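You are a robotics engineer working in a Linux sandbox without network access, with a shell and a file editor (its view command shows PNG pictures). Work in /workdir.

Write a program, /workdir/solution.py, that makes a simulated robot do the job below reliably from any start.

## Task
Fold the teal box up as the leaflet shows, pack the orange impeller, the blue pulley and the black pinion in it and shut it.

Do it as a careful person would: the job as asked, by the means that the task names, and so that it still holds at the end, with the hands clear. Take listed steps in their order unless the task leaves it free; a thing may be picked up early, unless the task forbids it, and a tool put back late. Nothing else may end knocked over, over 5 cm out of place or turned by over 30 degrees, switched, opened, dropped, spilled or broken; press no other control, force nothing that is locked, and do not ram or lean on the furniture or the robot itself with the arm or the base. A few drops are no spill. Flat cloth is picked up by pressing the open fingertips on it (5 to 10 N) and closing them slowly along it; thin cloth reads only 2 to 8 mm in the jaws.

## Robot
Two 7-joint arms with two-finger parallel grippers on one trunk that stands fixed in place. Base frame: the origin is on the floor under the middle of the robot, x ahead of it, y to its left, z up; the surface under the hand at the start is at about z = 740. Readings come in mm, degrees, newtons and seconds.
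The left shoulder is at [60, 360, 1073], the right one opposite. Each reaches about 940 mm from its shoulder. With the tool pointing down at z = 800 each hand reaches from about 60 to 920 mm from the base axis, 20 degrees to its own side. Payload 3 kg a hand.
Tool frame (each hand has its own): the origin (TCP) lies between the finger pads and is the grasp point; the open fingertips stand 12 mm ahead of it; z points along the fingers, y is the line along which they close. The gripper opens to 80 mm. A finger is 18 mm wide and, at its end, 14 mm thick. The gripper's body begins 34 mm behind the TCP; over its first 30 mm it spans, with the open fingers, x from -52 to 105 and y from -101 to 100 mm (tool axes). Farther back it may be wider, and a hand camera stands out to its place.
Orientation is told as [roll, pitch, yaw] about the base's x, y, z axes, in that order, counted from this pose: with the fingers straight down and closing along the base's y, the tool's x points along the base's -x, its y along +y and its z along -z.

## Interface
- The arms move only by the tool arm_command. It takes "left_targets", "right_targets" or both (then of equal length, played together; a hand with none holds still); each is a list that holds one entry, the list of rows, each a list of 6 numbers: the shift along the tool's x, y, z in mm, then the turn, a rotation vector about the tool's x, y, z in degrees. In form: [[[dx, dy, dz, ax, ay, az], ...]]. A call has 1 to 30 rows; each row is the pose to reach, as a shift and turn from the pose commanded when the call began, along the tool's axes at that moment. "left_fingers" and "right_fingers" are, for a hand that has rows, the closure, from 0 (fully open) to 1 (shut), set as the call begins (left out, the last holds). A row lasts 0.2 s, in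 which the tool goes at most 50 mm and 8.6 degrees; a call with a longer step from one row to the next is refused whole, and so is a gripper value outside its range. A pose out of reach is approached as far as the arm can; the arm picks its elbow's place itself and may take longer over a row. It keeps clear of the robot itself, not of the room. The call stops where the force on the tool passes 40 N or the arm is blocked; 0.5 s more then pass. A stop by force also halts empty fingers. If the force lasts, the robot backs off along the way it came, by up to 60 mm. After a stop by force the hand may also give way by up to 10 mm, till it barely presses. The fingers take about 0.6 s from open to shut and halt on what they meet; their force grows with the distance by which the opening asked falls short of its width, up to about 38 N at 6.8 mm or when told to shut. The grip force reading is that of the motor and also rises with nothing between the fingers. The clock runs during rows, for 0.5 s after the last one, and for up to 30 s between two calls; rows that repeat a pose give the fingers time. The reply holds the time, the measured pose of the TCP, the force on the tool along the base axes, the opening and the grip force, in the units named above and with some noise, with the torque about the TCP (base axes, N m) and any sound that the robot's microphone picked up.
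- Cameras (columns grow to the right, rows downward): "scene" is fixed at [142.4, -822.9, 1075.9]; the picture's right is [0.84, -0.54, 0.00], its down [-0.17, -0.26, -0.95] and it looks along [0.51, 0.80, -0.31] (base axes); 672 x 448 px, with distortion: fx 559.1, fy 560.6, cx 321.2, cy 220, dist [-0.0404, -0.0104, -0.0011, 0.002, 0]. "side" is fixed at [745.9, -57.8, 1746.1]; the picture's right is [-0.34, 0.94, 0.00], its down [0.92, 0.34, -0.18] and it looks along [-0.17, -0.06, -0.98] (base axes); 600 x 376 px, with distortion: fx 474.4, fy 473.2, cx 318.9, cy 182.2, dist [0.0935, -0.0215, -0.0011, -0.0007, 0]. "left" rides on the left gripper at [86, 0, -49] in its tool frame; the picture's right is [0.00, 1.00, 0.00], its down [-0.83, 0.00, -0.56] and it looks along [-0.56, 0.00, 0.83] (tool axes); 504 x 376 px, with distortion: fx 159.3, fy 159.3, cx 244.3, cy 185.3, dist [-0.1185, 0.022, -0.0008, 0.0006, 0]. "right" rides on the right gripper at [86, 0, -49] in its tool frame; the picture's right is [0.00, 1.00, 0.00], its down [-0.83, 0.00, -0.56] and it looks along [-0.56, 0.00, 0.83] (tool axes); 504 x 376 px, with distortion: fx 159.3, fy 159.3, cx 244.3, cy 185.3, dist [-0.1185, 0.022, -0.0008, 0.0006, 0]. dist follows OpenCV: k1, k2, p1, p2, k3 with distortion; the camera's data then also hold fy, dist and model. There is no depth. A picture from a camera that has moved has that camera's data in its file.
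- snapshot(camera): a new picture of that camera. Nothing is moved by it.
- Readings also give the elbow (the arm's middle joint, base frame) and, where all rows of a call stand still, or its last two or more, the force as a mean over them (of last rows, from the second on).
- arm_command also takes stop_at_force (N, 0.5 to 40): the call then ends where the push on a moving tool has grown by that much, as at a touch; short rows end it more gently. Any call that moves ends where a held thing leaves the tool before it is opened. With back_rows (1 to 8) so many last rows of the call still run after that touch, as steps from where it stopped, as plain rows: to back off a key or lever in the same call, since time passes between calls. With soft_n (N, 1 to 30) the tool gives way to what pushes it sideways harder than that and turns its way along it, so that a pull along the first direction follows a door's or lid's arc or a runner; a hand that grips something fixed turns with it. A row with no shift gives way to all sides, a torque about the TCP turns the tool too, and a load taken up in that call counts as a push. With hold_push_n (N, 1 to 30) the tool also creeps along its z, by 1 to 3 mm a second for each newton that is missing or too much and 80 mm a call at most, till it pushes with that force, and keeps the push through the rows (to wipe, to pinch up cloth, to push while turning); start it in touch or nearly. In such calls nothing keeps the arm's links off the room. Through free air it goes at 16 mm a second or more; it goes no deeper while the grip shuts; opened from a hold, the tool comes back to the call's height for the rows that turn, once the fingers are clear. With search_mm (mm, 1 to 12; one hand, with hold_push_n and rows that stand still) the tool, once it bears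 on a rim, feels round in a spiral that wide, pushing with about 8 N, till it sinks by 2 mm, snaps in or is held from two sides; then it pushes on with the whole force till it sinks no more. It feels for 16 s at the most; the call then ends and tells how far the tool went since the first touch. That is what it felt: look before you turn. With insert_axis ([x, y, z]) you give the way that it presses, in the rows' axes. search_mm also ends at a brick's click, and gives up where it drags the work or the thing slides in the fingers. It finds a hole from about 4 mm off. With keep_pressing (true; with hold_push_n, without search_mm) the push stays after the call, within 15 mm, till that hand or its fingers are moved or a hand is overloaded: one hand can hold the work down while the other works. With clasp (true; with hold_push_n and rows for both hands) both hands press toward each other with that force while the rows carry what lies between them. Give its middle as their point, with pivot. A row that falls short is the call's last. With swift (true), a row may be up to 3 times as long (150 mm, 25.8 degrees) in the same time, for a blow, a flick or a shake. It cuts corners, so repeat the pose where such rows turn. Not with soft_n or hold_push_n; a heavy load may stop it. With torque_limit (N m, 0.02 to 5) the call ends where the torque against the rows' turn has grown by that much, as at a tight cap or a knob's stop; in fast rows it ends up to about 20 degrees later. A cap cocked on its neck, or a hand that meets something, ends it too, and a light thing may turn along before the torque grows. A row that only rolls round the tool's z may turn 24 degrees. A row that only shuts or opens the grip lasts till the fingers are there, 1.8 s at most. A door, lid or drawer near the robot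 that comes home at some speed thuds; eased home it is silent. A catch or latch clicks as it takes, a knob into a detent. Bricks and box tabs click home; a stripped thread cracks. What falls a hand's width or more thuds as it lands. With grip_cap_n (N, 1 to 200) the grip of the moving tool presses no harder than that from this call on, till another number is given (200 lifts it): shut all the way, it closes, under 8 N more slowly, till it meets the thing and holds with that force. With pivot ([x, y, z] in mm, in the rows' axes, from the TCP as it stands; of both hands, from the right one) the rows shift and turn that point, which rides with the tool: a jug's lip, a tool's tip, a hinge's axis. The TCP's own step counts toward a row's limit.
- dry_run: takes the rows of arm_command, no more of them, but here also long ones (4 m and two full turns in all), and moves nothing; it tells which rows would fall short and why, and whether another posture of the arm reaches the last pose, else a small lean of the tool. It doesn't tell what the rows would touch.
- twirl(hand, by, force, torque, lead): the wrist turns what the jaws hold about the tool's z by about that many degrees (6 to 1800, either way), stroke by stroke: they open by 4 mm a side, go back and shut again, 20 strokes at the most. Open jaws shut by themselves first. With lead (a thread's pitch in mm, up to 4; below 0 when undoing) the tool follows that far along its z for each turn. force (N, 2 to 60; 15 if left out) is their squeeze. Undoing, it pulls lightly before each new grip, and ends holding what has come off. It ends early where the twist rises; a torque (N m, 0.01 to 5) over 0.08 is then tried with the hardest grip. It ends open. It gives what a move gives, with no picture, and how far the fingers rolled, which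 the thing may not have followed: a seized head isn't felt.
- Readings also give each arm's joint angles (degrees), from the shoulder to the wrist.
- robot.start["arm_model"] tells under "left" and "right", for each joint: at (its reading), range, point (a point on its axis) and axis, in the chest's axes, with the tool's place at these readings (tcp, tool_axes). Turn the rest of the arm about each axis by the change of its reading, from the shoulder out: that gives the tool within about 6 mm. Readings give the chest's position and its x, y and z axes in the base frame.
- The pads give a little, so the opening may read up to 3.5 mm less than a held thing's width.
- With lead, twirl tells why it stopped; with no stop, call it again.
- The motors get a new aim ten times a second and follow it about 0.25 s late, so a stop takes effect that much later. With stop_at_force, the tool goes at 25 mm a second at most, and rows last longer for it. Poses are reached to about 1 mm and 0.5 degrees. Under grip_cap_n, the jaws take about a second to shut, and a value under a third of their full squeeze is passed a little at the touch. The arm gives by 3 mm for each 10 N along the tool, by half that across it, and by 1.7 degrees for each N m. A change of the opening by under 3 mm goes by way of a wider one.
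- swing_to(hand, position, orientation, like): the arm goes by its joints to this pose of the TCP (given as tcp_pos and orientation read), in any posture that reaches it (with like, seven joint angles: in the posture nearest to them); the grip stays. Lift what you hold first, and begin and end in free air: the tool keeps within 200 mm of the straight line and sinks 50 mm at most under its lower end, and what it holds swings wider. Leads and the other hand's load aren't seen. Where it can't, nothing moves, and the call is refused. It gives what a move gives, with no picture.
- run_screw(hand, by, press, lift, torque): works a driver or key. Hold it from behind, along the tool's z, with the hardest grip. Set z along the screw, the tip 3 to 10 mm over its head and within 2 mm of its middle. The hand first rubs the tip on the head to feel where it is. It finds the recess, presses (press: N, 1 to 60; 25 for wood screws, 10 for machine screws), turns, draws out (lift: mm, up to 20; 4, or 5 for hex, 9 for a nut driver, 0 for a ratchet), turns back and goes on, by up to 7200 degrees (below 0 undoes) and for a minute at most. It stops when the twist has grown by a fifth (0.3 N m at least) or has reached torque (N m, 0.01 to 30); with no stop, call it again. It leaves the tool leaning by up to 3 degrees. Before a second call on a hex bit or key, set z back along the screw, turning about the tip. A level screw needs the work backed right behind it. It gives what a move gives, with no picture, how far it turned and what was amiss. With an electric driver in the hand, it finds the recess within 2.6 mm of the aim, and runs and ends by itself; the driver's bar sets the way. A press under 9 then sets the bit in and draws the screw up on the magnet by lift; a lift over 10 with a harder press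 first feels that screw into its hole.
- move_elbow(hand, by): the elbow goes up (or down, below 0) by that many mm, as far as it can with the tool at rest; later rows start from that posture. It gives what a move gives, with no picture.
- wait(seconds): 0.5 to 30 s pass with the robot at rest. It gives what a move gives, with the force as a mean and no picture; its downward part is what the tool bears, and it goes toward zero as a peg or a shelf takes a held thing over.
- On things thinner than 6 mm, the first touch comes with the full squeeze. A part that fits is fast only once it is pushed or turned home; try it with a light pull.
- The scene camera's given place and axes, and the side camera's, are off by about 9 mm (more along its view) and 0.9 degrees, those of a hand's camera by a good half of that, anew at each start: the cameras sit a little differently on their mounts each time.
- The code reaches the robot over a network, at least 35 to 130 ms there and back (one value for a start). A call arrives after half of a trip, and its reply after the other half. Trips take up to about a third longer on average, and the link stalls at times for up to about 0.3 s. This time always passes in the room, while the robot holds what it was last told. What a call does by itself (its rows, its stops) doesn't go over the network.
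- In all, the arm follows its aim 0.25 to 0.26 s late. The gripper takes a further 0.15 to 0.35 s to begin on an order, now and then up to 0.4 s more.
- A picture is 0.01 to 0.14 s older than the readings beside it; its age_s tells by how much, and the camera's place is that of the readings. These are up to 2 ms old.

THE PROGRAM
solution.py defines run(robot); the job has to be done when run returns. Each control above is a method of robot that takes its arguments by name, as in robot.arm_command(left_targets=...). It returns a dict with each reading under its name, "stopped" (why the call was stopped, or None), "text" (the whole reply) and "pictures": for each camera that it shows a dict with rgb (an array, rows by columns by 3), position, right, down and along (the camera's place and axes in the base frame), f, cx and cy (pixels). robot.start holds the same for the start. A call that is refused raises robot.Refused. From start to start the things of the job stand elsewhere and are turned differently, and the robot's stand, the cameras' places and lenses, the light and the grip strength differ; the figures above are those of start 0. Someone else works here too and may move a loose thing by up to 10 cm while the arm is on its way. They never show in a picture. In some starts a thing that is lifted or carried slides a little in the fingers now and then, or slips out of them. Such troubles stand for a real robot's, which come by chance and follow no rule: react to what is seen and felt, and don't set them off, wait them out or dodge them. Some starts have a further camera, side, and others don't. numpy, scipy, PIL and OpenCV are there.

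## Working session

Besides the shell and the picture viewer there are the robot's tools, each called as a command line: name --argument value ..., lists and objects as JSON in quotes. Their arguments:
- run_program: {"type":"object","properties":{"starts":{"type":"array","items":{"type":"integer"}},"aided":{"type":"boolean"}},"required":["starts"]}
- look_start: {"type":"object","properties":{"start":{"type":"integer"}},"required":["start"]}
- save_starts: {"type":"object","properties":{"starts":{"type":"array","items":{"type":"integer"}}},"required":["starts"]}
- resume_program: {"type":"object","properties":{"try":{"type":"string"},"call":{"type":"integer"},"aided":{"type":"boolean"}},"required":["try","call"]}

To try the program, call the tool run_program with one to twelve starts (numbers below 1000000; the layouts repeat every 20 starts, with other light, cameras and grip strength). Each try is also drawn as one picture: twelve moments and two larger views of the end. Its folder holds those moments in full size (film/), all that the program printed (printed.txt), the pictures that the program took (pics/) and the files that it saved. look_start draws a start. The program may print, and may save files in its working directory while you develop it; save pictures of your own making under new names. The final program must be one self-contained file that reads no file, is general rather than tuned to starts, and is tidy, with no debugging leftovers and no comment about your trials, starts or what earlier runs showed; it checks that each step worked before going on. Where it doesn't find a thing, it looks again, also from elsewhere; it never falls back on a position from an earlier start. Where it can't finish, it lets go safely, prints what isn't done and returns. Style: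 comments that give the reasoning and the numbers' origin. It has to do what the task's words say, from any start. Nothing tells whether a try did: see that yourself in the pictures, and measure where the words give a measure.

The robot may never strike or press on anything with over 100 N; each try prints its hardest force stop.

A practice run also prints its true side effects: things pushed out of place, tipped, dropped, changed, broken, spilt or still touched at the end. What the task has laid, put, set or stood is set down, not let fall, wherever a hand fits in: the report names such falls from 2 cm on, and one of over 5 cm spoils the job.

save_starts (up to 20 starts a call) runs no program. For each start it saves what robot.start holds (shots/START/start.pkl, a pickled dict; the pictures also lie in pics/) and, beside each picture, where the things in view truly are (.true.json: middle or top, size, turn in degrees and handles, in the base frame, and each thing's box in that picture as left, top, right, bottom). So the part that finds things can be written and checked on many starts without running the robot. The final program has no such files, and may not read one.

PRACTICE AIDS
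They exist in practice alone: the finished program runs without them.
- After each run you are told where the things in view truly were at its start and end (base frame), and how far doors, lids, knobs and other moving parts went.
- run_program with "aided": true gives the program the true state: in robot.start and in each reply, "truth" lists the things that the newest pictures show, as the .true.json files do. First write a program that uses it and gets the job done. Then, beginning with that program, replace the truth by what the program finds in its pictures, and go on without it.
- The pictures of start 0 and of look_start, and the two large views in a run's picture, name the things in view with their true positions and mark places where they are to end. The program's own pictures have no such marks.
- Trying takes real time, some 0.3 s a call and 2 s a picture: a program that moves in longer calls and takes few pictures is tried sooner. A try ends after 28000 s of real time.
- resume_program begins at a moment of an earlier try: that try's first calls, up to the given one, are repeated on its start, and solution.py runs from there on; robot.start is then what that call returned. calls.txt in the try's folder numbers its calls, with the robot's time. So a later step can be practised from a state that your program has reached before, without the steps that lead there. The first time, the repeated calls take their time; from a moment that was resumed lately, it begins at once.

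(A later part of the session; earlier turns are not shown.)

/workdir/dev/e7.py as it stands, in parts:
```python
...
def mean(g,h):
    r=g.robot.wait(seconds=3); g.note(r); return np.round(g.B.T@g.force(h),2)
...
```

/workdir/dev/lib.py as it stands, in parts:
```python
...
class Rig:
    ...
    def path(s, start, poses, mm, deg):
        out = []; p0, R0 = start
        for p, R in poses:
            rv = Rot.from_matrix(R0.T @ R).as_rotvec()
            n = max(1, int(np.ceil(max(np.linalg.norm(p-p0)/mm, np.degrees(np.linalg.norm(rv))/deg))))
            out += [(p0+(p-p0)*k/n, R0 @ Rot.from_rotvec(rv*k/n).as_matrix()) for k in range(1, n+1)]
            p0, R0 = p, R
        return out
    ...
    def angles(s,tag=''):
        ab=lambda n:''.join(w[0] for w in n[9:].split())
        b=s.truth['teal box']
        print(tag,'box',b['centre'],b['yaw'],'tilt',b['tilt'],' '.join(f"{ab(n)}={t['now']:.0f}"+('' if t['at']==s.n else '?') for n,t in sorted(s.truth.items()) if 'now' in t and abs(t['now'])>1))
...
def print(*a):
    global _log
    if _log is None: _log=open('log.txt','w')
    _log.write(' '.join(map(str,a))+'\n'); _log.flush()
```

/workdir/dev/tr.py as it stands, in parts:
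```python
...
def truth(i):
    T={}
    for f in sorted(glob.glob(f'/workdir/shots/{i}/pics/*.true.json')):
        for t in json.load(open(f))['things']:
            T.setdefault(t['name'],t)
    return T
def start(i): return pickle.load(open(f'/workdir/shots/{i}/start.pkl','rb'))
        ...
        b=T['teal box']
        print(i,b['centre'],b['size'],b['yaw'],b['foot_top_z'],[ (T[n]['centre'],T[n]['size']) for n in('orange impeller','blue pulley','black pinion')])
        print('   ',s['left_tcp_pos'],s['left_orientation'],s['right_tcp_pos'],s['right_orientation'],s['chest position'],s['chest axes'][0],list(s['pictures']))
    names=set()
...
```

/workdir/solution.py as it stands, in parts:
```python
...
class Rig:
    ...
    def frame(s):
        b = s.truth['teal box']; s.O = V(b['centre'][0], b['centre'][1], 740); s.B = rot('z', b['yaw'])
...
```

```bash
mkdir -p /workdir/src; cd /workdir
cat > src/a_geo.py <<'E'
"""Fold the teal mailer box, pack the impeller, the pulley and the pinion, and shut it.

The program keeps a model of the box (its place and the angle of each crease) and fits it to the
hand cameras' pictures after each step. All hand poses are laid out in the box's frame: the origin
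is on the table under the middle of the floor, X points to the side nearer the robot, Y to the lid.
The left hand works from the front (-Y), the right hand from the lid's end. Units: mm, degrees, N.
"""
from itertools import product

import cv2
import numpy as np
from scipy.optimize import least_squares
from scipy.spatial.transform import Rotation

X, Y, Z = np.eye(3)
HANDS = ("left", "right")
TABLE = 740.0


class Fault(Exception):
    """A step did not go as it should."""


# ---------------------------------------------------------------- geometry

def vec(*values):
    return np.array(values, float)


def cos(degrees):
    return np.cos(np.radians(degrees))


def sin(degrees):
    return np.sin(np.radians(degrees))


def turn(axis, degrees):
    return cv2.Rodrigues(axis * np.radians(degrees))[0]


class Pose:
    """A place p and an attitude R. `a @ b` chains poses or carries points; `a + v` shifts."""

    def __init__(self, p=(0, 0, 0), R=np.eye(3)):
        self.p, self.R = vec(*p), R

    def __matmul__(self, other):
        if isinstance(other, Pose):
            return Pose(self @ other.p, self.R @ other.R)
        return np.asarray(other) @ self.R.T + self.p

    def __add__(self, shift):
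        return Pose(self.p + shift, self.R)

    def inverse(self):
        return Pose(-self.p @ self.R, self.R.T)

    def at_height(self, z):
        return Pose((*self.p[:2], z), self.R)


def about(point, axis, degrees):
    R = turn(axis, degrees)
    return Pose(point - R @ point, R)


def on_table(x, y, yaw):
    return Pose((x, y, TABLE), turn(Z, yaw))


# ---------------------------------------------------------------- the box

CARD = 3.0


class Panel:
    """A stiff piece of the blank, as it lies flat. Its crease runs through the card's middle."""

    def __init__(self, parent, out, crease, outline):
        self.parent, self.out, self.outline = parent, out, vec(*outline)
        self.hinge = out * crease + Z * CARD / 2
        self.axis = np.cross(out, Z)
        self.length = (self.outline @ out[:2]).max() - crease


def mirrored(*half):
    return [*half, *[(-x, y) for x, y in half[::-1]]]


def blank():
    """The panels, with the blank's measures as read off pictures taken from above."""
    panels = {
        "floor": Panel(None, Y, 0, mirrored((81.5, -86.5), (81.5, 86.4))),
        "front wall": Panel("floor", -Y, 86.5, mirrored((81.5, -86.5), (81.5, -137.8))),
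        "wall top": Panel("front wall", -Y, 137.8, mirrored((77, -137.8), (77, -144.3))),
        "inner wall": Panel("wall top", -Y, 144.3, mirrored((77, -144.3), (75, -192.5))),
        "back wall": Panel("floor", Y, 86.4, mirrored((81.5, 86.4), (81.5, 137.6))),
        "lid": Panel("back wall", Y, 137.6, mirrored((77.1, 137.6), (77.1, 300.5))),
        "flap": Panel("lid", Y, 300.5, mirrored((70, 300.5), (60, 342.5))),
    }
    side = [(81.5, -83.2), (133, -83.2), (133, 83.2), (81.5, 83.2)]
    ear = [(84, 83.2), (131, 83.2), (131, 130), (122, 140.7), (84, 140.7)]
    wing = [(77.1, 143), (98, 152), (110, 168), (121.1, 192), (121.1, 278), (77.1, 296)]
    for name, sx in (("near", 1), ("far", -1)):
        panels[f"{name} side"] = Panel("floor", sx * X, 81.5, vec(*side) * (sx, 1))
        panels[f"{name} wing"] = Panel("lid", sx * X, 77.1, vec(*wing) * (sx, 1))
        for end, sy in (("front", -1), ("back", 1)):
            panels[f"{name} {end} ear"] = Panel(f"{name} side", sy * Y, 83.2, vec(*ear) * (sx, sy))
    return panels


PANELS = blank()


def frames(state):
    """Where each panel's flat outline has gone, in the box's frame, for these crease angles."""
    moved = {"floor": Pose()}
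    for name, panel in PANELS.items():
        if panel.parent:
            moved[name] = moved[panel.parent] @ about(panel.hinge, panel.axis, state[name])
    return moved


def box_pose(state):
    return on_table(state["x"], state["y"], state["yaw"])


def rim_points(outline):
    """Points every 5 mm round an outline, on both faces of the card: (points, 2, 3)."""
    flat = np.vstack([np.linspace(a, b, int(np.linalg.norm(b - a) / 5) + 1, endpoint=False)
                      for a, b in zip(outline, np.roll(outline, -1, axis=0))])
    return np.stack([np.c_[flat, np.full(len(flat), z)] for z in (0, CARD)], axis=1)


RIMS = {name: rim_points(panel.outline) for name, panel in PANELS.items()}
RIM_ENDS = np.cumsum([len(rim) for rim in RIMS.values()])[:-1]


def rims(state):
    """All rim points in the base frame, panel after panel."""
    moved = frames(state)
    return box_pose(state) @ np.vstack([moved[name] @ rim for name, rim in RIMS.items()])

E
cat > src/b_see.py <<'E'

# ---------------------------------------------------------------- seeing

# A hand camera sits about 5 mm and 0.5 degrees off its given place. The six errors of each are
# part of the state (shifts, then turns, in the camera's axes), with these spreads.
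MOUNTS = {f"{hand} {i}": 6.0 if i < 3 else 0.8 for hand in HANDS for i in range(6)}
PLACE = {"x": 20.0, "y": 20.0, "yaw": 6.0}


class View:
    """One hand camera picture, sorted by colour."""

    def __init__(self, hand, picture):
        self.hand = hand
        self.given = Pose(picture["position"],
                          vec(picture["right"], picture["down"], picture["along"]).T)
        self.focal = vec(picture["f"], picture["fy"])
        self.centre = vec(picture["cx"], picture["cy"])
        self.distortion = picture["dist"]
        r, g, b = cv2.split(cv2.GaussianBlur(picture["rgb"].astype(np.float32), (0, 0), 0.7))
        # Ratios hold in shade. (red, blue) is about (-0.35, 0) on the card, (0.08, -0.15) on the
        # table, (0.32, -0.35) on the impeller, (-0.2, 0.24) on the pulley and (0, 0) on the
        # pinion and the robot; the limits lie between these.
        red, blue = (r - g) / (r + g + 6), (b - g) / (b + g + 6)
        self.green, self.contrast = g, g - r
        self.teal = (red < -0.15) & (blue < 0.11)
        self.wood = (blue < -0.075) & (red > 0) & (red < 0.19)
        self.colour = {"impeller": red >= 0.19, "pulley": blue >= 0.11,
                       "pinion": (abs(red) < 0.08) & (blue > -0.075) & (blue < 0.11)}

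    def camera(self, state):
        error = vec(*(state[f"{self.hand} {i}"] for i in range(6)))
        return self.given @ Pose(error[:3], turn(error[3:], 1))

    def project(self, state, points):
        """Pixels of base frame points. What lies behind the camera lands far outside."""
        local = self.camera(state).inverse() @ points
        depth = np.maximum(local[..., 2], np.hypot(local[..., 0], local[..., 1]) / 3 + 1e-6)
        x, y = local[..., 0] / depth, local[..., 1] / depth
        k1, k2, p1, p2, k3 = self.distortion
        r2 = x * x + y * y
        radial = 1 + r2 * (k1 + r2 * (k2 + r2 * k3))
        return np.stack([x * radial + 2 * p1 * x * y + p2 * (r2 + 2 * x * x),
                         y * radial + 2 * p2 * x * y + p1 * (r2 + 2 * y * y)],
                        axis=-1) * self.focal + self.centre

    def silhouette(self, pixels, zoom=1):
        mask = np.zeros(np.multiply(self.teal.shape, zoom), np.uint8)
        fine = np.round(((pixels + 0.5) * zoom - 0.5) * 16).astype(np.int32)
        for rim in np.split(fine, RIM_ENDS):
            for face in (0, 1):
                cv2.fillPoly(mask, [rim[:, face].copy()], 1, shift=4)
        return mask

    def edges(self, state, reach):
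        """Pair the model's outline with card-to-table edges up to `reach` pixels from it.

        Gives the rim points' numbers, their outward normals in the picture, and how far along
        its normal each edge lies. An edge against anything but wood may be the robot's.
        """
        pixels = self.project(state, rims(state))
        normals = []
        for rim in np.split(pixels.mean(axis=1), RIM_ENDS):
            ahead = np.roll(rim, -1, axis=0) - np.roll(rim, 1, axis=0)
            sense = np.sign(cv2.contourArea(rim.astype(np.float32), True))
            normals.append(sense * ahead[:, ::-1] * (1, -1))
        normals = np.vstack(normals)
        normals /= np.linalg.norm(normals, axis=1, keepdims=True) + 1e-9
        outer = np.einsum("nfi,ni->nf", pixels, normals).argmax(axis=1)
        points = pixels[np.arange(len(pixels)), outer]
        beyond = (points + normals * vec(1.5, 4)[:, None, None]) * 2 + 0.5
        bare = ~sample(self.silhouette(pixels, 2), beyond).any(axis=0)
        steps = np.arange(-reach - 3, reach + 3.1, 0.5)
        lines = points[:, None] + normals[:, None] * steps[:, None]
        profile = sample(self.contrast, lines, cv2.INTER_LINEAR)
        slope = profile[:, 4:-8] - profile[:, 8:-4]
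        valid = sample(self.teal, lines)[:, :-12] * sample(self.wood, lines)[:, 12:]
        best = (slope * valid).argmax(axis=1)
        found = np.flatnonzero(bare & valid.any(axis=1))
        # The edge is the middle of the slope round its steepest place.
        weight = np.maximum(slope, 0) ** 2 * (abs(np.arange(slope.shape[1]) - best[:, None]) <= 4)
        offset = weight @ steps[6:-6] / (weight.sum(axis=1) + 1e-9)
        return found, normals[found], ((points * normals).sum(axis=1) + offset)[found]

    def mismatch(self, state):
        """Pixels that show table where the model has card, or card where it has none."""
        model = self.silhouette(self.project(state, rims(state))) > 0
        return np.count_nonzero(model & self.wood) + np.count_nonzero(self.teal & ~model)


def sample(image, pixels, method=cv2.INTER_NEAREST):
    return cv2.remap(np.asarray(image, np.float32), pixels.astype(np.float32), None, method)


def search(views, state, free):
    """Coarse fit: step each free value for as long as that lessens the mismatch."""
    best = sum(view.mismatch(state) for view in views)
    for share in (1, 0.5, 0.2):
        improved = True
        while improved:
            improved = False
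            for name, sign in product(free, (1, -1)):
                trial = {**state, name: state[name] + sign * share * free[name]}
                cost = sum(view.mismatch(trial) for view in views)
                if cost < best - 20:
                    state, best, improved = trial, cost, True
    return state


def fit(views, state, free):
    """Fine fit of the free values (name: spread) to the edges. Also gives how many edges agree."""
    spread = vec(*free.values())
    first = values = vec(*(state[name] for name in free))

    def errors(trial_values, pairs):
        trial = {**state, **dict(zip(free, trial_values))}
        points = rims(trial)
        off = [np.einsum("nfi,ni->nf", view.project(trial, points[found]), normals).max(axis=1)
               - target for view, (found, normals, target) in zip(views, pairs)]
        return np.concatenate([*off, (trial_values - first) / spread])

    for reach in (12, 6, 3, 3):
        pairs = [view.edges(state, reach) for view in views]
        result = least_squares(errors, values, x_scale=spread, loss="cauchy", f_scale=reach / 4,
                               max_nfev=10, args=(pairs,))
        values = result.x
        state = {**state, **dict(zip(free, values))}
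    return state, np.count_nonzero(abs(result.fun[:-len(free)]) < 1)


# The table is mapped in cells of 4 mm; rows run along the base's x, columns along its y.
CELL = 4.0
GRID = np.stack(np.meshgrid(np.arange(200, 1050, CELL), np.arange(-900, 600, CELL), [TABLE],
                            indexing="ij"), axis=-1)[:, :, 0]


def cells(points):
    """Column and row of base frame points in the map."""
    return np.round((points - GRID[0, 0])[..., 1::-1] / CELL).astype(np.int32)


def find_blank(views, state):
    """The flat blank's rough place: its outline is tried everywhere on the map, at every turn."""
    votes = sum(sample(view.teal * 1.0 - view.wood, view.project(state, GRID)) for view in views)
    best = (-np.inf,)
    for yaw in range(0, 360, 4):
        shape = np.zeros((191, 191), np.float32)
        for panel in PANELS.values():
            corners = panel.outline @ turn(Z, yaw)[:2, :2].T / CELL + 95
            cv2.fillPoly(shape, [np.round(corners[:, ::-1]).astype(np.int32)], 1)
        score = cv2.filter2D(np.clip(votes, -1, 1), -1, shape, borderType=cv2.BORDER_CONSTANT)
        x, y, _ = GRID[np.unravel_index(score.argmax(), score.shape)]
        best = max(best, (score.max() / shape.sum(), x, y, yaw))
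    return {**state, "x": best[1], "y": best[2], "yaw": best[3]}, best[0]

E
cat > dev/tv.py <<'E'
import sys,time; sys.path.insert(0,'dev')
exec(open('src/a_geo.py').read()); exec(open('src/b_see.py').read())
from tr import *
np.set_printoptions(suppress=True,precision=1)
for i in range(20):
    s=start(i); b=truth(i)['teal box']; t=time.time()
    V=[View(h,s['pictures'][h]) for h in HANDS]
    st=dict.fromkeys([*PANELS,*MOUNTS],0.)
    st,sc=find_blank(V,st); t1=time.time(); r=vec(st['x']-b['centre'][0],st['y']-b['centre'][1],(st['yaw']-b['yaw']+180)%360-180)
    st,n=fit(V,st,{**PLACE,**MOUNTS})
    print(i,round(sc,2),r,vec(st['x']-b['centre'][0],st['y']-b['centre'][1],(st['yaw']-b['yaw']+180)%360-180),n,vec(*[st[k] for k in MOUNTS]),round(t1-t,1),round(time.time()-t1,1))
E
python3 dev/tv.py
```

```text
0 0.96 [1. 1. 1.] [ 7.5 -3.8 -0.4] 454 [-1.9  1.3 -2.3 -0.7  0.1  0.1  2.8 -1.7  1.5 -0.7 -0.9 -0.4] 0.5 0.4
1 0.74 [-6. -3.  0.] [1.1 0.2 0.2] 297 [-2.7 -0.2 -0.5 -0.7  0.8  0.2  2.1 -1.7  3.1 -0.6 -0.6 -0. ] 0.6 0.3
2 0.92 [ 4. -4. -2.] [ 4.9 -3.6 -0.2] 486 [-4.6  2.9 -4.5 -0.3  0.4  0.2  3.7  1.  -4.2 -1.3 -0.6 -0.1] 0.6 0.4
3 0.91 [ 1.  4. -1.] [10.3  0.  -0.2] 498 [ 2.2  7.1 -5.9 -0.2  0.1 -0.5 -1.7 -1.8  0.4 -1.6 -0.5  0.1] 0.5 0.4
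4 0.71 [-2. -1.  0.] [ 0.1 -3.5  0. ] 328 [ 3.4  0.2 -5.2 -0.3  0.1 -0.1 -2.6 -0.3  7.2 -0.2  0.   0.3] 0.5 0.3
5 0.92 [-5.  1. -2.] [-0.5 -1.9 -0.3] 417 [ 0.7 -0.7  2.9 -0.8  0.7  0.  -0.4 -4.7  1.9 -2.1 -0.9 -0.1] 0.5 0.4
6 0.96 [ 2. -3. -2.] [ 9.9 -2.  -0.1] 473 [-1.  -0.7  1.1 -1.1  0.5 -0.   0.9 -2.6  8.9 -1.2 -0.9  0.1] 0.6 0.3
7 0.85 [2. 7. 0.] [-0.9  1.9  0.3] 395 [ 11.2   2.  -19.4  -0.1  -0.4  -0.2  -1.2  -6.6   2.9  -0.6  -0.1  -0.8] 0.5 0.3
8 0.96 [ 3. -4.  1.] [ 2.4 -4.2  0.1] 488 [ -1.5   2.5  -5.1  -0.2  -0.1   0.2   1.5 -11.1   8.9  -1.2   0.2  -0.2] 0.5 0.4
9 0.88 [0. 4. 0.] [ 7.5  0.1 -0. ] 527 [ -0.7   8.4 -17.9   0.1   0.7  -0.2   1.1  -0.6  -9.6  -1.6  -0.4  -0.1] 0.5 0.5
10 0.92 [-6.  4.  0.] [ 6.3  2.4 -0.1] 485 [ 3.7  5.6 -1.6 -0.6  0.7 -0.2 -3.  -2.8  0.  -1.8 -0.1 -0.1] 0.5 0.5
11 0.87 [-2.  9.  1.] [5.7 6.  0.6] 567 [  6.1   7.9 -12.    0.1   0.1  -0.   -2.4  -0.1  -5.9  -1.7   0.1  -0.1] 0.6 0.4
12 0.82 [-2.  1.  1.] [-6.4  0.6 -0.7] 306 [ -2.2   1.5 -12.2   1.1   0.4   0.2   2.3  -1.3   2.3   1.5  -1.2  -0.1] 0.5 0.3
13 0.86 [-5. -1. -2.] [-3.  -0.2 -0.2] 422 [ -1.9   2.4 -22.5  -1.    0.3  -0.   11.5  -0.4 -11.2  -1.4  -1.   -0.3] 0.5 0.5
14 0.97 [ 0. -3. -1.] [ 4.5 -3.8 -0.6] 457 [-0.2  2.5 -3.9 -0.6  0.6 -0.3  0.3 -5.4  7.4 -0.7 -0.5  0.2] 0.6 0.5
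15 0.9 [-6.  0. -2.] [-5.5 -1.4 -0. ] 460 [ -0.8   1.2 -19.4  -0.6   0.6   0.4   0.9   0.4  -1.6  -0.9  -0.4  -0.3] 0.6 0.4
16 0.98 [ 2. -3.  1.] [3.9 0.8 0.6] 440 [-0.9  0.9 -0.1 -0.   0.2  0.1  0.6 -5.4  9.6 -1.3  0.1 -0. ] 0.5 0.4
17 0.91 [-1.  4.  1.] [ 8.9 -4.3 -0.2] 410 [-1.  -1.9 -4.5 -1.4 -0.6  0.3  1.7  1.2  2.5 -1.7 -0.9 -0.8] 0.6 0.4
18 0.93 [-3.  0.  2.] [ 1.5 -0.2  0.4] 381 [-2.6  4.2 -0.1  0.1  0.7 -0.1  2.7 -2.3 -1.3 -0.1 -0.5 -0.3] 0.7 0.6
19 0.9 [ 0.  4. -1.] [1.8 2.8 0.3] 354 [ -2.6   1.4   2.8   0.3  -0.   -0.8   2.9  -8.8 -11.8  -2.2   0.3  -0. ] 0.7 0.6
```

```bash
cd /workdir; cat runs/*/log.txt | grep -a -E '^ +(::|!!|STOP)' | sed -E 's/[0-9.-]+/N/g' | sort | uniq -c | sort -rn | cut -c1-260 | head -30; python3 - <<'E'
import pickle
s=pickle.load(open('shots/2/start.pkl','rb')); print(s.keys()); print(s['arm_model']['left']['range'])
E
```

```text
     12    STOP stopped in row N (left hand): the force on the tool passed its limit at N N (the readings are from after the stop); the commanded call N
      9    STOP stopped in row N (right hand): the force on the tool passed its limit at N N (the readings are from after the stop); the commanded pose is now the me
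      9    :: N taken
      9    !! right hand out of reach, approached as far as the arm can: row N (row N: joint N at its end (N is at the shoulder); short by N mm and N degrees) call N
      8    :: N right hand out of reach, approached as far as the arm can: row N (row N: joint N at its end (N is at the shoulder); short by N mm and N
      5    STOP stopped in row N (right hand): the force on the tool passed its limit at N N (the readings are from after the stop) (hand on the other arm); the comm
      5    STOP stopped in row N (right hand): the force on the tool changed by as muc
      4    STOP stopped in row N (left hand): the force on the tool changed by as much
      3    STOP stopped in row N (right hand): the force on the tool passed its limit at N N (the readings are from after the stop); the commande call N
      3    :: N stops so far: N, the hardest at N N
      3    !! right hand out of reach, approached as far as the arm can: row N (row N: the arm would meet the other arm; short by N mm and N degrees) call N
      2    STOP stopped in row N (right hand): the force on the tool passed its limit at N N (the readings are from after the stop); the commanded pose is now the m
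      2    :: N heard: click, click
      2    !! right hand out of reach, approached as far as the arm can: row N (row N: the arm would meet the robot's body; short by N mm and N degrees)
      2    !! right hand out of reach, approached as far as the arm can: row N (row N: the arm would meet the other arm; short by N mm and N degrees)
      2    !! left hand out of reach, approached as far as the arm can: row N (row N: the arm would meet the other arm; short by N mm and N degrees) call N
      1    STOP stopped in row N (left hand): the held thing left the tool; the commanded pose is now the measured one call N
      1    STOP stopped in row N (left hand): the force on the tool passed its limit at N N (the readings are from after the stop); the commanded pose is now the me
      1    STOP stopped in row N (left hand): the force on the tool passed its limit at N N (the readings are from after the stop); the commande call N
      1    :: N the left forearm leant on something, up to N N
      1    :: N right hand out of reach, approached as far as the arm can: row N (row N: the arm would meet the robot's body; short by N mm and N degre
      1    :: N right hand out of reach, approached as far as the arm can: row N (row N: the arm would meet the other arm; short by N mm and N degrees)
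      1    !! right hand out of reach, approached as far as the arm can: row N (row N: the arm would meet the robot's body; short by N mm and N degrees) call N
dict_keys(['stopped', 'text', 'clock', 'left_tcp_pos', 'left_orientation', 'left_wrist_force', 'left_ft_torque', 'left_finger_gap', 'left_grasp_force', 'left_joint angles', 'left_elbow', 'right_tcp_pos', 'right_orientation', 'right_wrist_force', 'right_ft_torque', 'right_finger_gap', 'right_grasp_force', 'right_joint angles', 'right_elbow', 'chest position', 'chest axes', 'pictures', 'arm_model'])
[[-164.0, 164.0], [-99.0, 99.0], [-164.0, 164.0], [6.0, 174.0], [-164.0, 164.0], [-33.0, 179.0], [-209.0, 119.0]]
```

```bash
cd /workdir; cat > src/c_arm.py <<'E'

# ---------------------------------------------------------------- arms

DOWN = np.diag([-1.0, 1.0, -1.0])   # the tool's axes at orientation [0, 0, 0]
TIP = 12.4                          # fingertips ahead of the TCP
FINGER = 14.0                       # a fingertip's thickness
OUTWARD = {"left": -Y, "right": Y}  # each hand's own end of the box


def upright(camera, lean=0.0):
    """Fingers down, the hand's camera toward `camera`, and the hand leaning that way."""
    across = np.cross(-Z, camera)
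    return turn(-across, lean) @ np.c_[camera, across, -Z]


def by_tips(R, point):
    """The pose that has the middle of the fingertips at a point."""
    return Pose(point - TIP * R[:, 2], R)


def by_edge(R, point, facing, gap=0.0):
    """The pose that has a fingertip's outer edge, the one that looks along `facing`, at a point."""
    x, y, _ = facing @ R
    # Across the closing line the tips are chamfered, and reach 8 mm.
    edge = vec(0, np.sign(y) * (gap / 2 + FINGER), TIP) if abs(y) > 0.7 else vec(8 * np.sign(x), 0, TIP)
    return Pose(point - R @ edge, R)


class Arm:
    """An arm's kinematics, to choose where the elbow goes when the hands work close together."""

    def __init__(self, start, hand):
        model = start["arm_model"][hand]
        chest = Pose(start["chest position"], vec(*start["chest axes"]).T)
        self.sign = 1 if hand == "left" else -1
        self.zero, self.limits = vec(*model["at"]), vec(*model["range"]).T
        self.points, self.axes = chest @ model["point"], vec(*model["axis"]) @ chest.R.T
        self.tool = chest @ Pose(model["tcp"], vec(*model["tool_axes"]).T)

    def forward(self, joints):
        """The tool's pose, and a point on each joint's axis and its direction."""
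        moved, points, axes = Pose(), [], []
        for point, axis, angle in zip(self.points, self.axes, joints - self.zero):
            points.append(moved @ point)
            axes.append(moved.R @ axis)
            moved = moved @ about(point, axis, angle)
        return moved @ self.tool, vec(*points), vec(*axes)

    def swivel(self, points):
        """How far the elbow is swung outward from its highest place."""
        line, elbow = points[4] - points[0], points[3] - points[0]
        line /= np.linalg.norm(line)
        up = Z - line * line[2]
        return np.degrees(np.arctan2(self.sign * np.cross(up, line) @ elbow, up @ elbow))

    def inverse(self, pose, swivel):
        """Joint angles for a pose, by damped Newton steps from a bent arm; None if out of reach."""
        def error(joints):
            tool, points, _ = self.forward(joints)
            return np.r_[(pose.p - tool.p) / 5, np.degrees(cv2.Rodrigues(pose.R @ tool.R.T)[0][:, 0]),
                         swivel - self.swivel(points)]

        dx, dy, _ = pose.p - self.points[0]
        heading = np.degrees(np.arctan2(-self.sign * dy, dx))
        twist = np.degrees(np.arctan2(self.sign * pose.R[1, 0], -pose.R[0, 0]))
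        joints = vec(heading - swivel, 35, 1.3 * swivel, 120, -1.3 * swivel, 25,
                     (heading - twist + 225) % 360 - 225)
        for _ in range(20):
            now = error(joints)
            if abs(now).max() < 0.2:
                return joints
            slope = vec(*((now - error(joints + 0.01 * d)) / 0.01 for d in np.eye(7))).T
            step = np.linalg.solve(slope.T @ slope + 1e-3 * np.eye(7), slope.T @ now)
            joints = np.clip(joints + step * min(1, 20 / abs(step).max()), *self.limits)
        return None

    def hull(self, joints):
        """Balls (x, y, z, radius) that cover the shoulder, the arm's middle and the wrist."""
        tool, points, axes = self.forward(joints)
        shoulder, elbow, wrist = points[0], points[3], points[4]
        fore = axes[4] * np.sign(axes[4] @ (wrist - elbow))
        inner, along = -self.sign * axes[5], tool.R[:, 2]
        flange = tool.p - 210 * along
        parts = ([(shoulder - 300 * Z, shoulder, 70), (shoulder - 70 * axes[1], shoulder + 70 * axes[1], 62)],
                 [(shoulder, points[2], 60), (elbow - 55 * axes[3], elbow + 55 * axes[3], 60),
                  (wrist - 380 * fore, wrist - 200 * fore, 58)],
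                 [(wrist - 190 * fore + 65 * inner, wrist + 88 * inner, 45), (wrist + 40 * inner, flange, 52),
                  (flange - 35 * along, flange + 70 * along, 48)])
        return [np.vstack([np.linspace([*a, r], [*b, r], 6) for a, b, r in part]) for part in parts]


def gap_between(a, b):
    return (np.linalg.norm(a[:, None, :3] - b[:, :3], axis=2) - a[:, None, 3] - b[:, 3]).min()


class Hands:
    """Moves in the base frame. Rows count from the commanded pose, so that is kept in `aim`."""

    def __init__(self, robot):
        self.robot, self.reading = robot, robot.start
        self.arms = {hand: Arm(robot.start, hand) for hand in HANDS}
        self.aim = {hand: self.pose(hand) for hand in HANDS}

    def pose(self, hand):
        R = Rotation.from_euler("xyz", self.reading[f"{hand}_orientation"], degrees=True)
        return Pose(self.reading[f"{hand}_tcp_pos"], R.as_matrix() @ DOWN)

    def gap(self, hand):
        return self.reading[f"{hand}_finger_gap"]

    def view(self, hand):
        return View(hand, self.robot.snapshot(camera=hand)["pictures"][hand])

    def rows(self, hand, poses, step):
        """Straight lines through the poses, in rows of at most `step` mm and 8 degrees."""
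        rows = [self.aim[hand]]
        for pose in poses:
            last = rows[-1]
            swing = cv2.Rodrigues(last.R.T @ pose.R)[0][:, 0]
            length = max(np.linalg.norm(pose.p - last.p) / step, np.degrees(np.linalg.norm(swing)) / 8)
            rows += [Pose(last.p + t * (pose.p - last.p), last.R @ cv2.Rodrigues(t * swing)[0])
                     for t in np.linspace(0, 1, int(length) + 2)[1:]]
        return rows[1:]

    def move(self, paths, gap=None, step=35, **options):
        """Play {hand: poses}. True if a touch that was asked for ended it; other stops are faults."""
        paths = {hand: self.rows(hand, poses, step) for hand, poses in paths.items()}
        count = max(map(len, paths.values()))
        paths = {hand: rows + rows[-1:] * (count - len(rows)) for hand, rows in paths.items()}
        done = 0
        while done < count:
            order = dict(options)
            for hand, rows in paths.items():
                relative = [self.aim[hand].inverse() @ row for row in rows[done:done + 30]]
                order[f"{hand}_targets"] = [[[*row.p, *np.degrees(cv2.Rodrigues(row.R)[0][:, 0])]
                                             for row in relative]]
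                if gap is not None:
                    order[f"{hand}_fingers"] = 1 - gap / 80
            self.reading = self.robot.arm_command(**order)
            stop, short = self.reading["stopped"], "out of reach" in self.reading["text"]
            for hand, rows in paths.items():
                adrift = stop or short or "hold_push_n" in options
                self.aim[hand] = self.pose(hand) if adrift else rows[done:done + 30][-1]
            if short:
                raise Fault("a pose is out of reach")
            if stop and "left the tool" in stop:
                # Card that springs out of the fingers counts as that too; callers read the gap.
                done += max(1, int(stop.split("row ")[1].split()[0]) - 1)
            elif stop and "was asked" in stop:
                return True
            elif stop:
                raise Fault(stop)
            else:
                done += 30
        return False

    def best_elbows(self, pairs):
        """The room between the arms, and the elbow swivels that give it, for (left, right) poses."""
        hulls = {}
        for (i, hand), swivel in product(enumerate(HANDS), (0, 15, 30, 45)):
            joints = [self.arms[hand].inverse(pair[i], swivel) for pair in pairs]
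            if all(q is not None for q in joints):
                hulls[hand, swivel] = [self.arms[hand].hull(q) for q in joints]
        best = (-np.inf, 0, 0)
        for left, right in product((0, 15, 30, 45), repeat=2):
            if ("left", left) in hulls and ("right", right) in hulls:
                # The robot lets a wrist come no nearer to its own shoulder than 70 mm in this hull.
                room = min(min(gap_between(np.vstack(a), np.vstack(b)), gap_between(a[0], a[2]) - 60,
                               gap_between(b[0], b[2]) - 60)
                           for a, b in zip(hulls["left", left], hulls["right", right]))
                best = max(best, (min(room, 60) - 0.05 * (left + right), left, right))
        return best

    def set_elbow(self, hand, swivel):
        """Swing the elbow while the tool stays; later rows keep that posture."""
        arm, pose = self.arms[hand], self.pose(hand)
        if abs(arm.swivel(arm.forward(vec(*self.reading[f"{hand}_joint angles"]))[1]) - swivel) < 8:
            return
        joints = arm.inverse(pose, swivel)
        if joints is not None:
            try:
                self.reading = self.robot.swing_to(hand=hand, position=list(pose.p), like=list(joints),
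                                                   orientation=self.reading[f"{hand}_orientation"])
            except self.robot.Refused:
                return
            self.aim[hand] = self.pose(hand)

E
cat > dev/s1.py <<'E'
def run(robot):
    H=Hands(robot); st=dict.fromkeys([*PANELS,*MOUNTS],0.)
    st,sc=find_blank([View(h,robot.start['pictures'][h]) for h in HANDS],st); B=box_pose(st)
    T={t['name']:t for t in robot.start['truth']}
    def both(l,r):
        H.move({'left':[B@l]*2,'right':[B@r]*2}); H.view('left'); H.view('right')
    both(Pose((0,-120,220),upright(-Y)),Pose((0,230,220),upright(Y)))
    both(Pose((0,-90,110),upright(-Y)),Pose((0,200,110),upright(Y)))
    both(Pose((-30,-110,120),upright(X)),Pose((-30,250,120),upright(X)))
    both(Pose((0,-70,70),upright(X)),Pose((0,200,70),upright(X)))
    H.move({'right':[B@Pose((0,260,200),upright(Y))],'left':[B@Pose((0,-120,170),upright(X))]})
    for n in ('orange impeller','blue pulley','black pinion'):
        c=vec(*T[n]['centre'])
        for d in ((50,0,110),(0,0,55)):
            if c[0]<700: H.move({'left':[Pose(c+d,upright(-X))]*2}); H.view('left')
E
cat > dev/build.sh <<'E'
#!/bin/bash
cd /workdir; cat src/a_geo.py src/b_see.py src/c_arm.py "$@" > solution.py
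E
bash dev/build.sh dev/s1.py; python3 -c "
exec(open('solution.py').read())
print(upright(Y,20).round(2)); import pickle
"
```

```text
[[ 0.    1.    0.  ]
 [ 0.94  0.   -0.34]
 [-0.34  0.   -0.94]]
```

run_program --starts '[2,15,7]' --aided true

```text
start 2: the program ran to its end; ended at 25 s after 25 calls; force stops 0; side effects: none; picture: runs/051_start2/film.png
truly, at the start (base frame, mm): teal box middle [580.0, -120.0, 742.0], turned 170.0 degrees; orange impeller middle [476.0, 163.0, 752.0], turned 87.0 degrees; teal box inside top [580.0, -122.0, 743.0], turned 170.0 degrees; blue pulley middle [633.0, 243.0, 753.0], turned -96.0 degrees; black pinion middle [599.0, 138.0, 753.0], turned -170.0 degrees; teal box back wall middle [561.0, -231.0, 742.0], turned to -0.1 degrees (shut 90.0, open 0.0); teal box left back ear middle [667.0, -249.0, 742.0], turned to -0.0 degrees (shut 90.0, open 0.0); teal box left side middle [686.0, -138.0, 742.0], turned to -0.0 degrees (shut 90.0, open 0.0); box leaflet middle [835.0, -209.0, 873.0], turned -92.0 degrees; teal box right back ear middle [456.0, -212.0, 742.0], turned to -0.0 degrees (shut 90.0, open 0.0); teal box lid middle [543.0, -336.0, 741.0], turned to 0.1 degrees (shut 90.0, open 0.0); teal box left lid wing middle [638.0, -356.0, 741.0], turned to 0.0 degrees (shut 90.0, open 0.0); teal box right side middle [474.0, -102.0, 742.0], turned to -0.0 degrees (shut 90.0, open 0.0); teal box right lid wing middle [447.0, -323.0, 741.0], turned to 0.0 degrees (shut 90.0, open 0.0); teal box front wall middle [599.0, -10.0, 742.0], turned to 0.0 degrees (shut 90.0, open 0.0); teal box left front ear middle [705.0, -28.0, 742.0], turned to 0.0 degrees (shut 90.0, open 0.0)
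truly, at the end (base frame, mm): teal box middle [580.0, -120.0, 742.0], turned 170.0 degrees; orange impeller middle [476.0, 163.0, 752.0], turned 87.0 degrees; teal box inside top [580.0, -122.0, 743.0], turned 170.0 degrees; blue pulley middle [633.0, 243.0, 753.0], turned -96.0 degrees; black pinion middle [599.0, 138.0, 753.0], turned -170.0 degrees; teal box inner wall middle [609.0, 47.0, 742.0], turned to 0.0 degrees (shut 90.0, open 0.0); teal box wall top middle [604.0, 19.0, 742.0], turned to 0.0 degrees (shut 90.0, open 0.0); teal box front wall middle [599.0, -10.0, 742.0], turned to 0.0 degrees (shut 90.0, open 0.0); teal box right front ear middle [494.0, 9.0, 742.0], turned to 0.0 degrees (shut 90.0, open 0.0); teal box lid middle [543.0, -336.0, 741.0], turned to 0.1 degrees (shut 90.0, open 0.0); teal box lid flap middle [526.0, -437.0, 741.0], turned to -0.0 degrees (shut 90.0, open 0.0); teal box left front ear middle [705.0, -28.0, 742.0], turned to 0.0 degrees (shut 90.0, open 0.0); teal box right lid wing middle [447.0, -323.0, 741.0], turned to 0.0 degrees (shut 90.0, open 0.0); teal box left lid wing middle [638.0, -356.0, 741.0], turned to 0.0 degrees (shut 90.0, open 0.0); teal box back wall middle [561.0, -231.0, 742.0], turned to -0.1 degrees (shut 90.0, open 0.0); teal box right back ear middle [456.0, -212.0, 742.0], turned to -0.0 degrees (shut 90.0, open 0.0)
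truly, parts that move: teal box back wall turns from 90 (shut) to 0 (open) degrees: -0.1 at the start, -0.1 to -0.1 on the way, -0.1 at the end; teal box left back ear turns from 90 (shut) to 0 (open) degrees: -0 at the start, -0 to -0 on the way, -0 at the end; teal box left side turns from 90 (shut) to 0 (open) degrees: -0 at the start, -0 to -0 on the way, -0 at the end; teal box right back ear turns from 90 (shut) to 0 (open) degrees: -0 at the start, -0 to -0 on the way, -0 at the end; teal box lid turns from 90 (shut) to 0 (open) degrees: 0.1 at the start, 0.1 to 0.1 on the way, 0.1 at the end; teal box left lid wing turns from 90 (shut) to 0 (open) degrees: 0 at the start, 0 to 0 on the way, 0 at the end; teal box right side turns from 90 (shut) to 0 (open) degrees: -0 at the start, -0 to -0 on the way, -0 at the end; teal box right lid wing turns from 90 (shut) to 0 (open) degrees: 0 at the start, 0 to 0 on the way, 0 at the end

start 15: the program ran to its end; ended at 22 s after 21 calls; force stops 0; side effects: none; picture: runs/051_start15/film.png
truly, at the start (base frame, mm): teal box middle [534.0, -124.0, 742.0], turned 174.0 degrees; orange impeller middle [431.0, 88.0, 752.0], turned -19.0 degrees; teal box inside top [534.0, -126.0, 743.0], turned 174.0 degrees; blue pulley middle [701.0, 48.0, 753.0], turned 83.0 degrees; black pinion middle [683.0, -52.0, 755.0], turned 173.0 degrees; teal box back wall middle [523.0, -236.0, 742.0], turned to -0.0 degrees (shut 90.0, open 0.0); teal box left back ear middle [629.0, -246.0, 742.0], turned to 0.0 degrees (shut 90.0, open 0.0); teal box left side middle [641.0, -135.0, 741.0], turned to -0.0 degrees (shut 90.0, open 0.0); teal box lid middle [512.0, -342.0, 742.0], turned to 0.0 degrees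 (shut 90.0, open 0.0); teal box left lid wing middle [608.0, -356.0, 742.0], turned to -0.0 degrees (shut 90.0, open 0.0); teal box right back ear middle [416.0, -225.0, 742.0], turned to 0.0 degrees (shut 90.0, open 0.0); teal box right side middle [427.0, -113.0, 742.0], turned to 0.0 degrees (shut 90.0, open 0.0); box leaflet middle [809.0, -328.0, 873.0], turned -99.0 degrees; teal box right lid wing middle [415.0, -336.0, 741.0], turned to 0.0 degrees (shut 90.0, open 0.0); teal box front wall middle [545.0, -13.0, 742.0], turned to 0.0 degrees (shut 90.0, open 0.0); teal box left front ear middle [652.0, -23.0, 741.0], turned to 0.0 degrees (shut 90.0, open 0.0)
truly, at the end (base frame, mm): teal box middle [534.0, -124.0, 742.0], turned 174.0 degrees; orange impeller middle [431.0, 88.0, 752.0], turned -19.0 degrees; teal box inside top [534.0, -126.0, 743.0], turned 174.0 degrees; blue pulley middle [701.0, 48.0, 753.0], turned 83.0 degrees; black pinion middle [683.0, -52.0, 755.0], turned 173.0 degrees; teal box left front ear middle [652.0, -23.0, 741.0], turned to 0.0 degrees (shut 90.0, open 0.0); teal box left side middle [641.0, -135.0, 741.0], turned to -0.0 degrees (shut 90.0, open 0.0); teal box front wall middle [545.0, -13.0, 742.0], turned to 0.0 degrees (shut 90.0, open 0.0); teal box wall top middle [548.0, 16.0, 742.0], turned to -0.0 degrees (shut 90.0, open 0.0); teal box inner wall middle [551.0, 44.0, 742.0], turned to -0.0 degrees (shut 90.0, open 0.0); teal box lid middle [512.0, -342.0, 742.0], turned to 0.0 degrees (shut 90.0, open 0.0); teal box lid flap middle [501.0, -444.0, 741.0], turned to 0.0 degrees (shut 90.0, open 0.0); teal box left back ear middle [629.0, -246.0, 742.0], turned to 0.0 degrees (shut 90.0, open 0.0); teal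 box right lid wing middle [415.0, -336.0, 741.0], turned to 0.0 degrees (shut 90.0, open 0.0); teal box left lid wing middle [608.0, -356.0, 742.0], turned to -0.0 degrees (shut 90.0, open 0.0); teal box back wall middle [523.0, -236.0, 742.0], turned to -0.0 degrees (shut 90.0, open 0.0)
truly, parts that move: teal box back wall turns from 90 (shut) to 0 (open) degrees: -0 at the start, -0 to -0 on the way, -0 at the end; teal box left back ear turns from 90 (shut) to 0 (open) degrees: 0 at the start, 0 to 0 on the way, 0 at the end; teal box left side turns from 90 (shut) to 0 (open) degrees: -0 at the start, -0 to -0 on the way, -0 at the end; teal box lid turns from 90 (shut) to 0 (open) degrees: 0 at the start, 0 to 0 on the way, 0 at the end; teal box left lid wing turns from 90 (shut) to 0 (open) degrees: -0 at the start, -0 to -0 on the way, -0 at the end; teal box right back ear turns from 90 (shut) to 0 (open) degrees: 0 at the start, 0 to 0 on the way, 0 at the end; teal box right side turns from 90 (shut) to 0 (open) degrees: 0 at the start, 0 to 0 on the way, 0 at the end; teal box right lid wing turns from 90 (shut) to 0 (open) degrees: 0 at the start, 0 to 0 on the way, 0 at the end

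start 7: the program ran to its end; ended at 20 s after 21 calls; force stops 0; side effects: none; picture: runs/051_start7/film.png
truly, at the start (base frame, mm): teal box middle [562.0, -63.0, 742.0], turned 176.0 degrees; orange impeller middle [437.0, 135.0, 752.0], turned 78.0 degrees; teal box inside top [562.0, -65.0, 743.0], turned 176.0 degrees; blue pulley middle [511.0, 227.0, 753.0], turned 36.0 degrees; black pinion middle [713.0, 214.0, 753.0], turned 7.0 degrees; box leaflet middle [848.0, -197.0, 873.0], turned -82.0 degrees; teal box left back ear middle [662.0, -181.0, 742.0], turned to -0.0 degrees (shut 90.0, open 0.0); teal box left side middle [669.0, -70.0, 742.0], turned to -0.0 degrees (shut 90.0, open 0.0); teal box back wall middle [555.0, -175.0, 742.0], turned to -0.1 degrees (shut 90.0, open 0.0); teal box left lid wing middle [645.0, -291.0, 741.0], turned to 0.0 degrees (shut 90.0, open 0.0); teal box lid middle [548.0, -282.0, 741.0], turned to 0.1 degrees (shut 90.0, open 0.0); teal box left front ear middle [676.0, 42.0, 742.0], turned to 0.0 degrees (shut 90.0, open 0.0); teal box right back ear middle [448.0, -168.0, 742.0], turned to -0.0 degrees (shut 90.0, open 0.0); teal box front wall middle [569.0, 49.0, 742.0], turned to 0.0 degrees (shut 90.0, open 0.0); teal box right side middle [455.0, -56.0, 742.0], turned to -0.0 degrees (shut 90.0, open 0.0); teal box inner wall middle [573.0, 106.0, 742.0], turned to 0.0 degrees (shut 90.0, open 0.0)
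truly, at the end (base frame, mm): teal box middle [562.0, -63.0, 742.0], turned 176.0 degrees; orange impeller middle [437.0, 135.0, 752.0], turned 78.0 degrees; teal box inside top [562.0, -65.0, 743.0], turned 176.0 degrees; blue pulley middle [511.0, 227.0, 753.0], turned 36.0 degrees; black pinion middle [713.0, 214.0, 753.0], turned 7.0 degrees; teal box inner wall middle [573.0, 106.0, 742.0], turned to 0.0 degrees (shut 90.0, open 0.0); teal box wall top middle [571.0, 78.0, 742.0], turned to 0.0 degrees (shut 90.0, open 0.0); teal box right front ear middle [463.0, 56.0, 742.0], turned to 0.0 degrees (shut 90.0, open 0.0); teal box front wall middle [569.0, 49.0, 742.0], turned to 0.0 degrees (shut 90.0, open 0.0); teal box lid middle [548.0, -282.0, 741.0], turned to 0.1 degrees (shut 90.0, open 0.0); teal box lid flap middle [542.0, -384.0, 741.0], turned to -0.0 degrees (shut 90.0, open 0.0); teal box left lid wing middle [645.0, -291.0, 741.0], turned to 0.0 degrees (shut 90.0, open 0.0); teal box right lid wing middle [451.0, -279.0, 741.0], turned to 0.0 degrees (shut 90.0, open 0.0); teal box back wall middle [555.0, -175.0, 742.0], turned to -0.1 degrees (shut 90.0, open 0.0); teal box left front ear middle [676.0, 42.0, 742.0], turned to 0.0 degrees (shut 90.0, open 0.0); teal box left back ear middle [662.0, -181.0, 742.0], turned to -0.0 degrees (shut 90.0, open 0.0)
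truly, parts that move: teal box left back ear turns from 90 (shut) to 0 (open) degrees: -0 at the start, -0 to -0 on the way, -0 at the end; teal box left side turns from 90 (shut) to 0 (open) degrees: -0 at the start, -0 to -0 on the way, -0 at the end; teal box back wall turns from 90 (shut) to 0 (open) degrees: -0.1 at the start, -0.1 to -0.1 on the way, -0.1 at the end; teal box left lid wing turns from 90 (shut) to 0 (open) degrees: 0 at the start, 0 to 0 on the way, 0 at the end; teal box lid turns from 90 (shut) to 0 (open) degrees: 0.1 at the start, 0.1 to 0.1 on the way, 0.1 at the end; teal box left front ear turns from 90 (shut) to 0 (open) degrees: 0 at the start, 0 to 0 on the way, 0 at the end; teal box right back ear turns from 90 (shut) to 0 (open) degrees: -0 at the start, -0 to -0 on the way, -0 at the end; teal box front wall turns from 90 (shut) to 0 (open) degrees: 0 at the start, 0 to 0 on the way, 0 at the end
```

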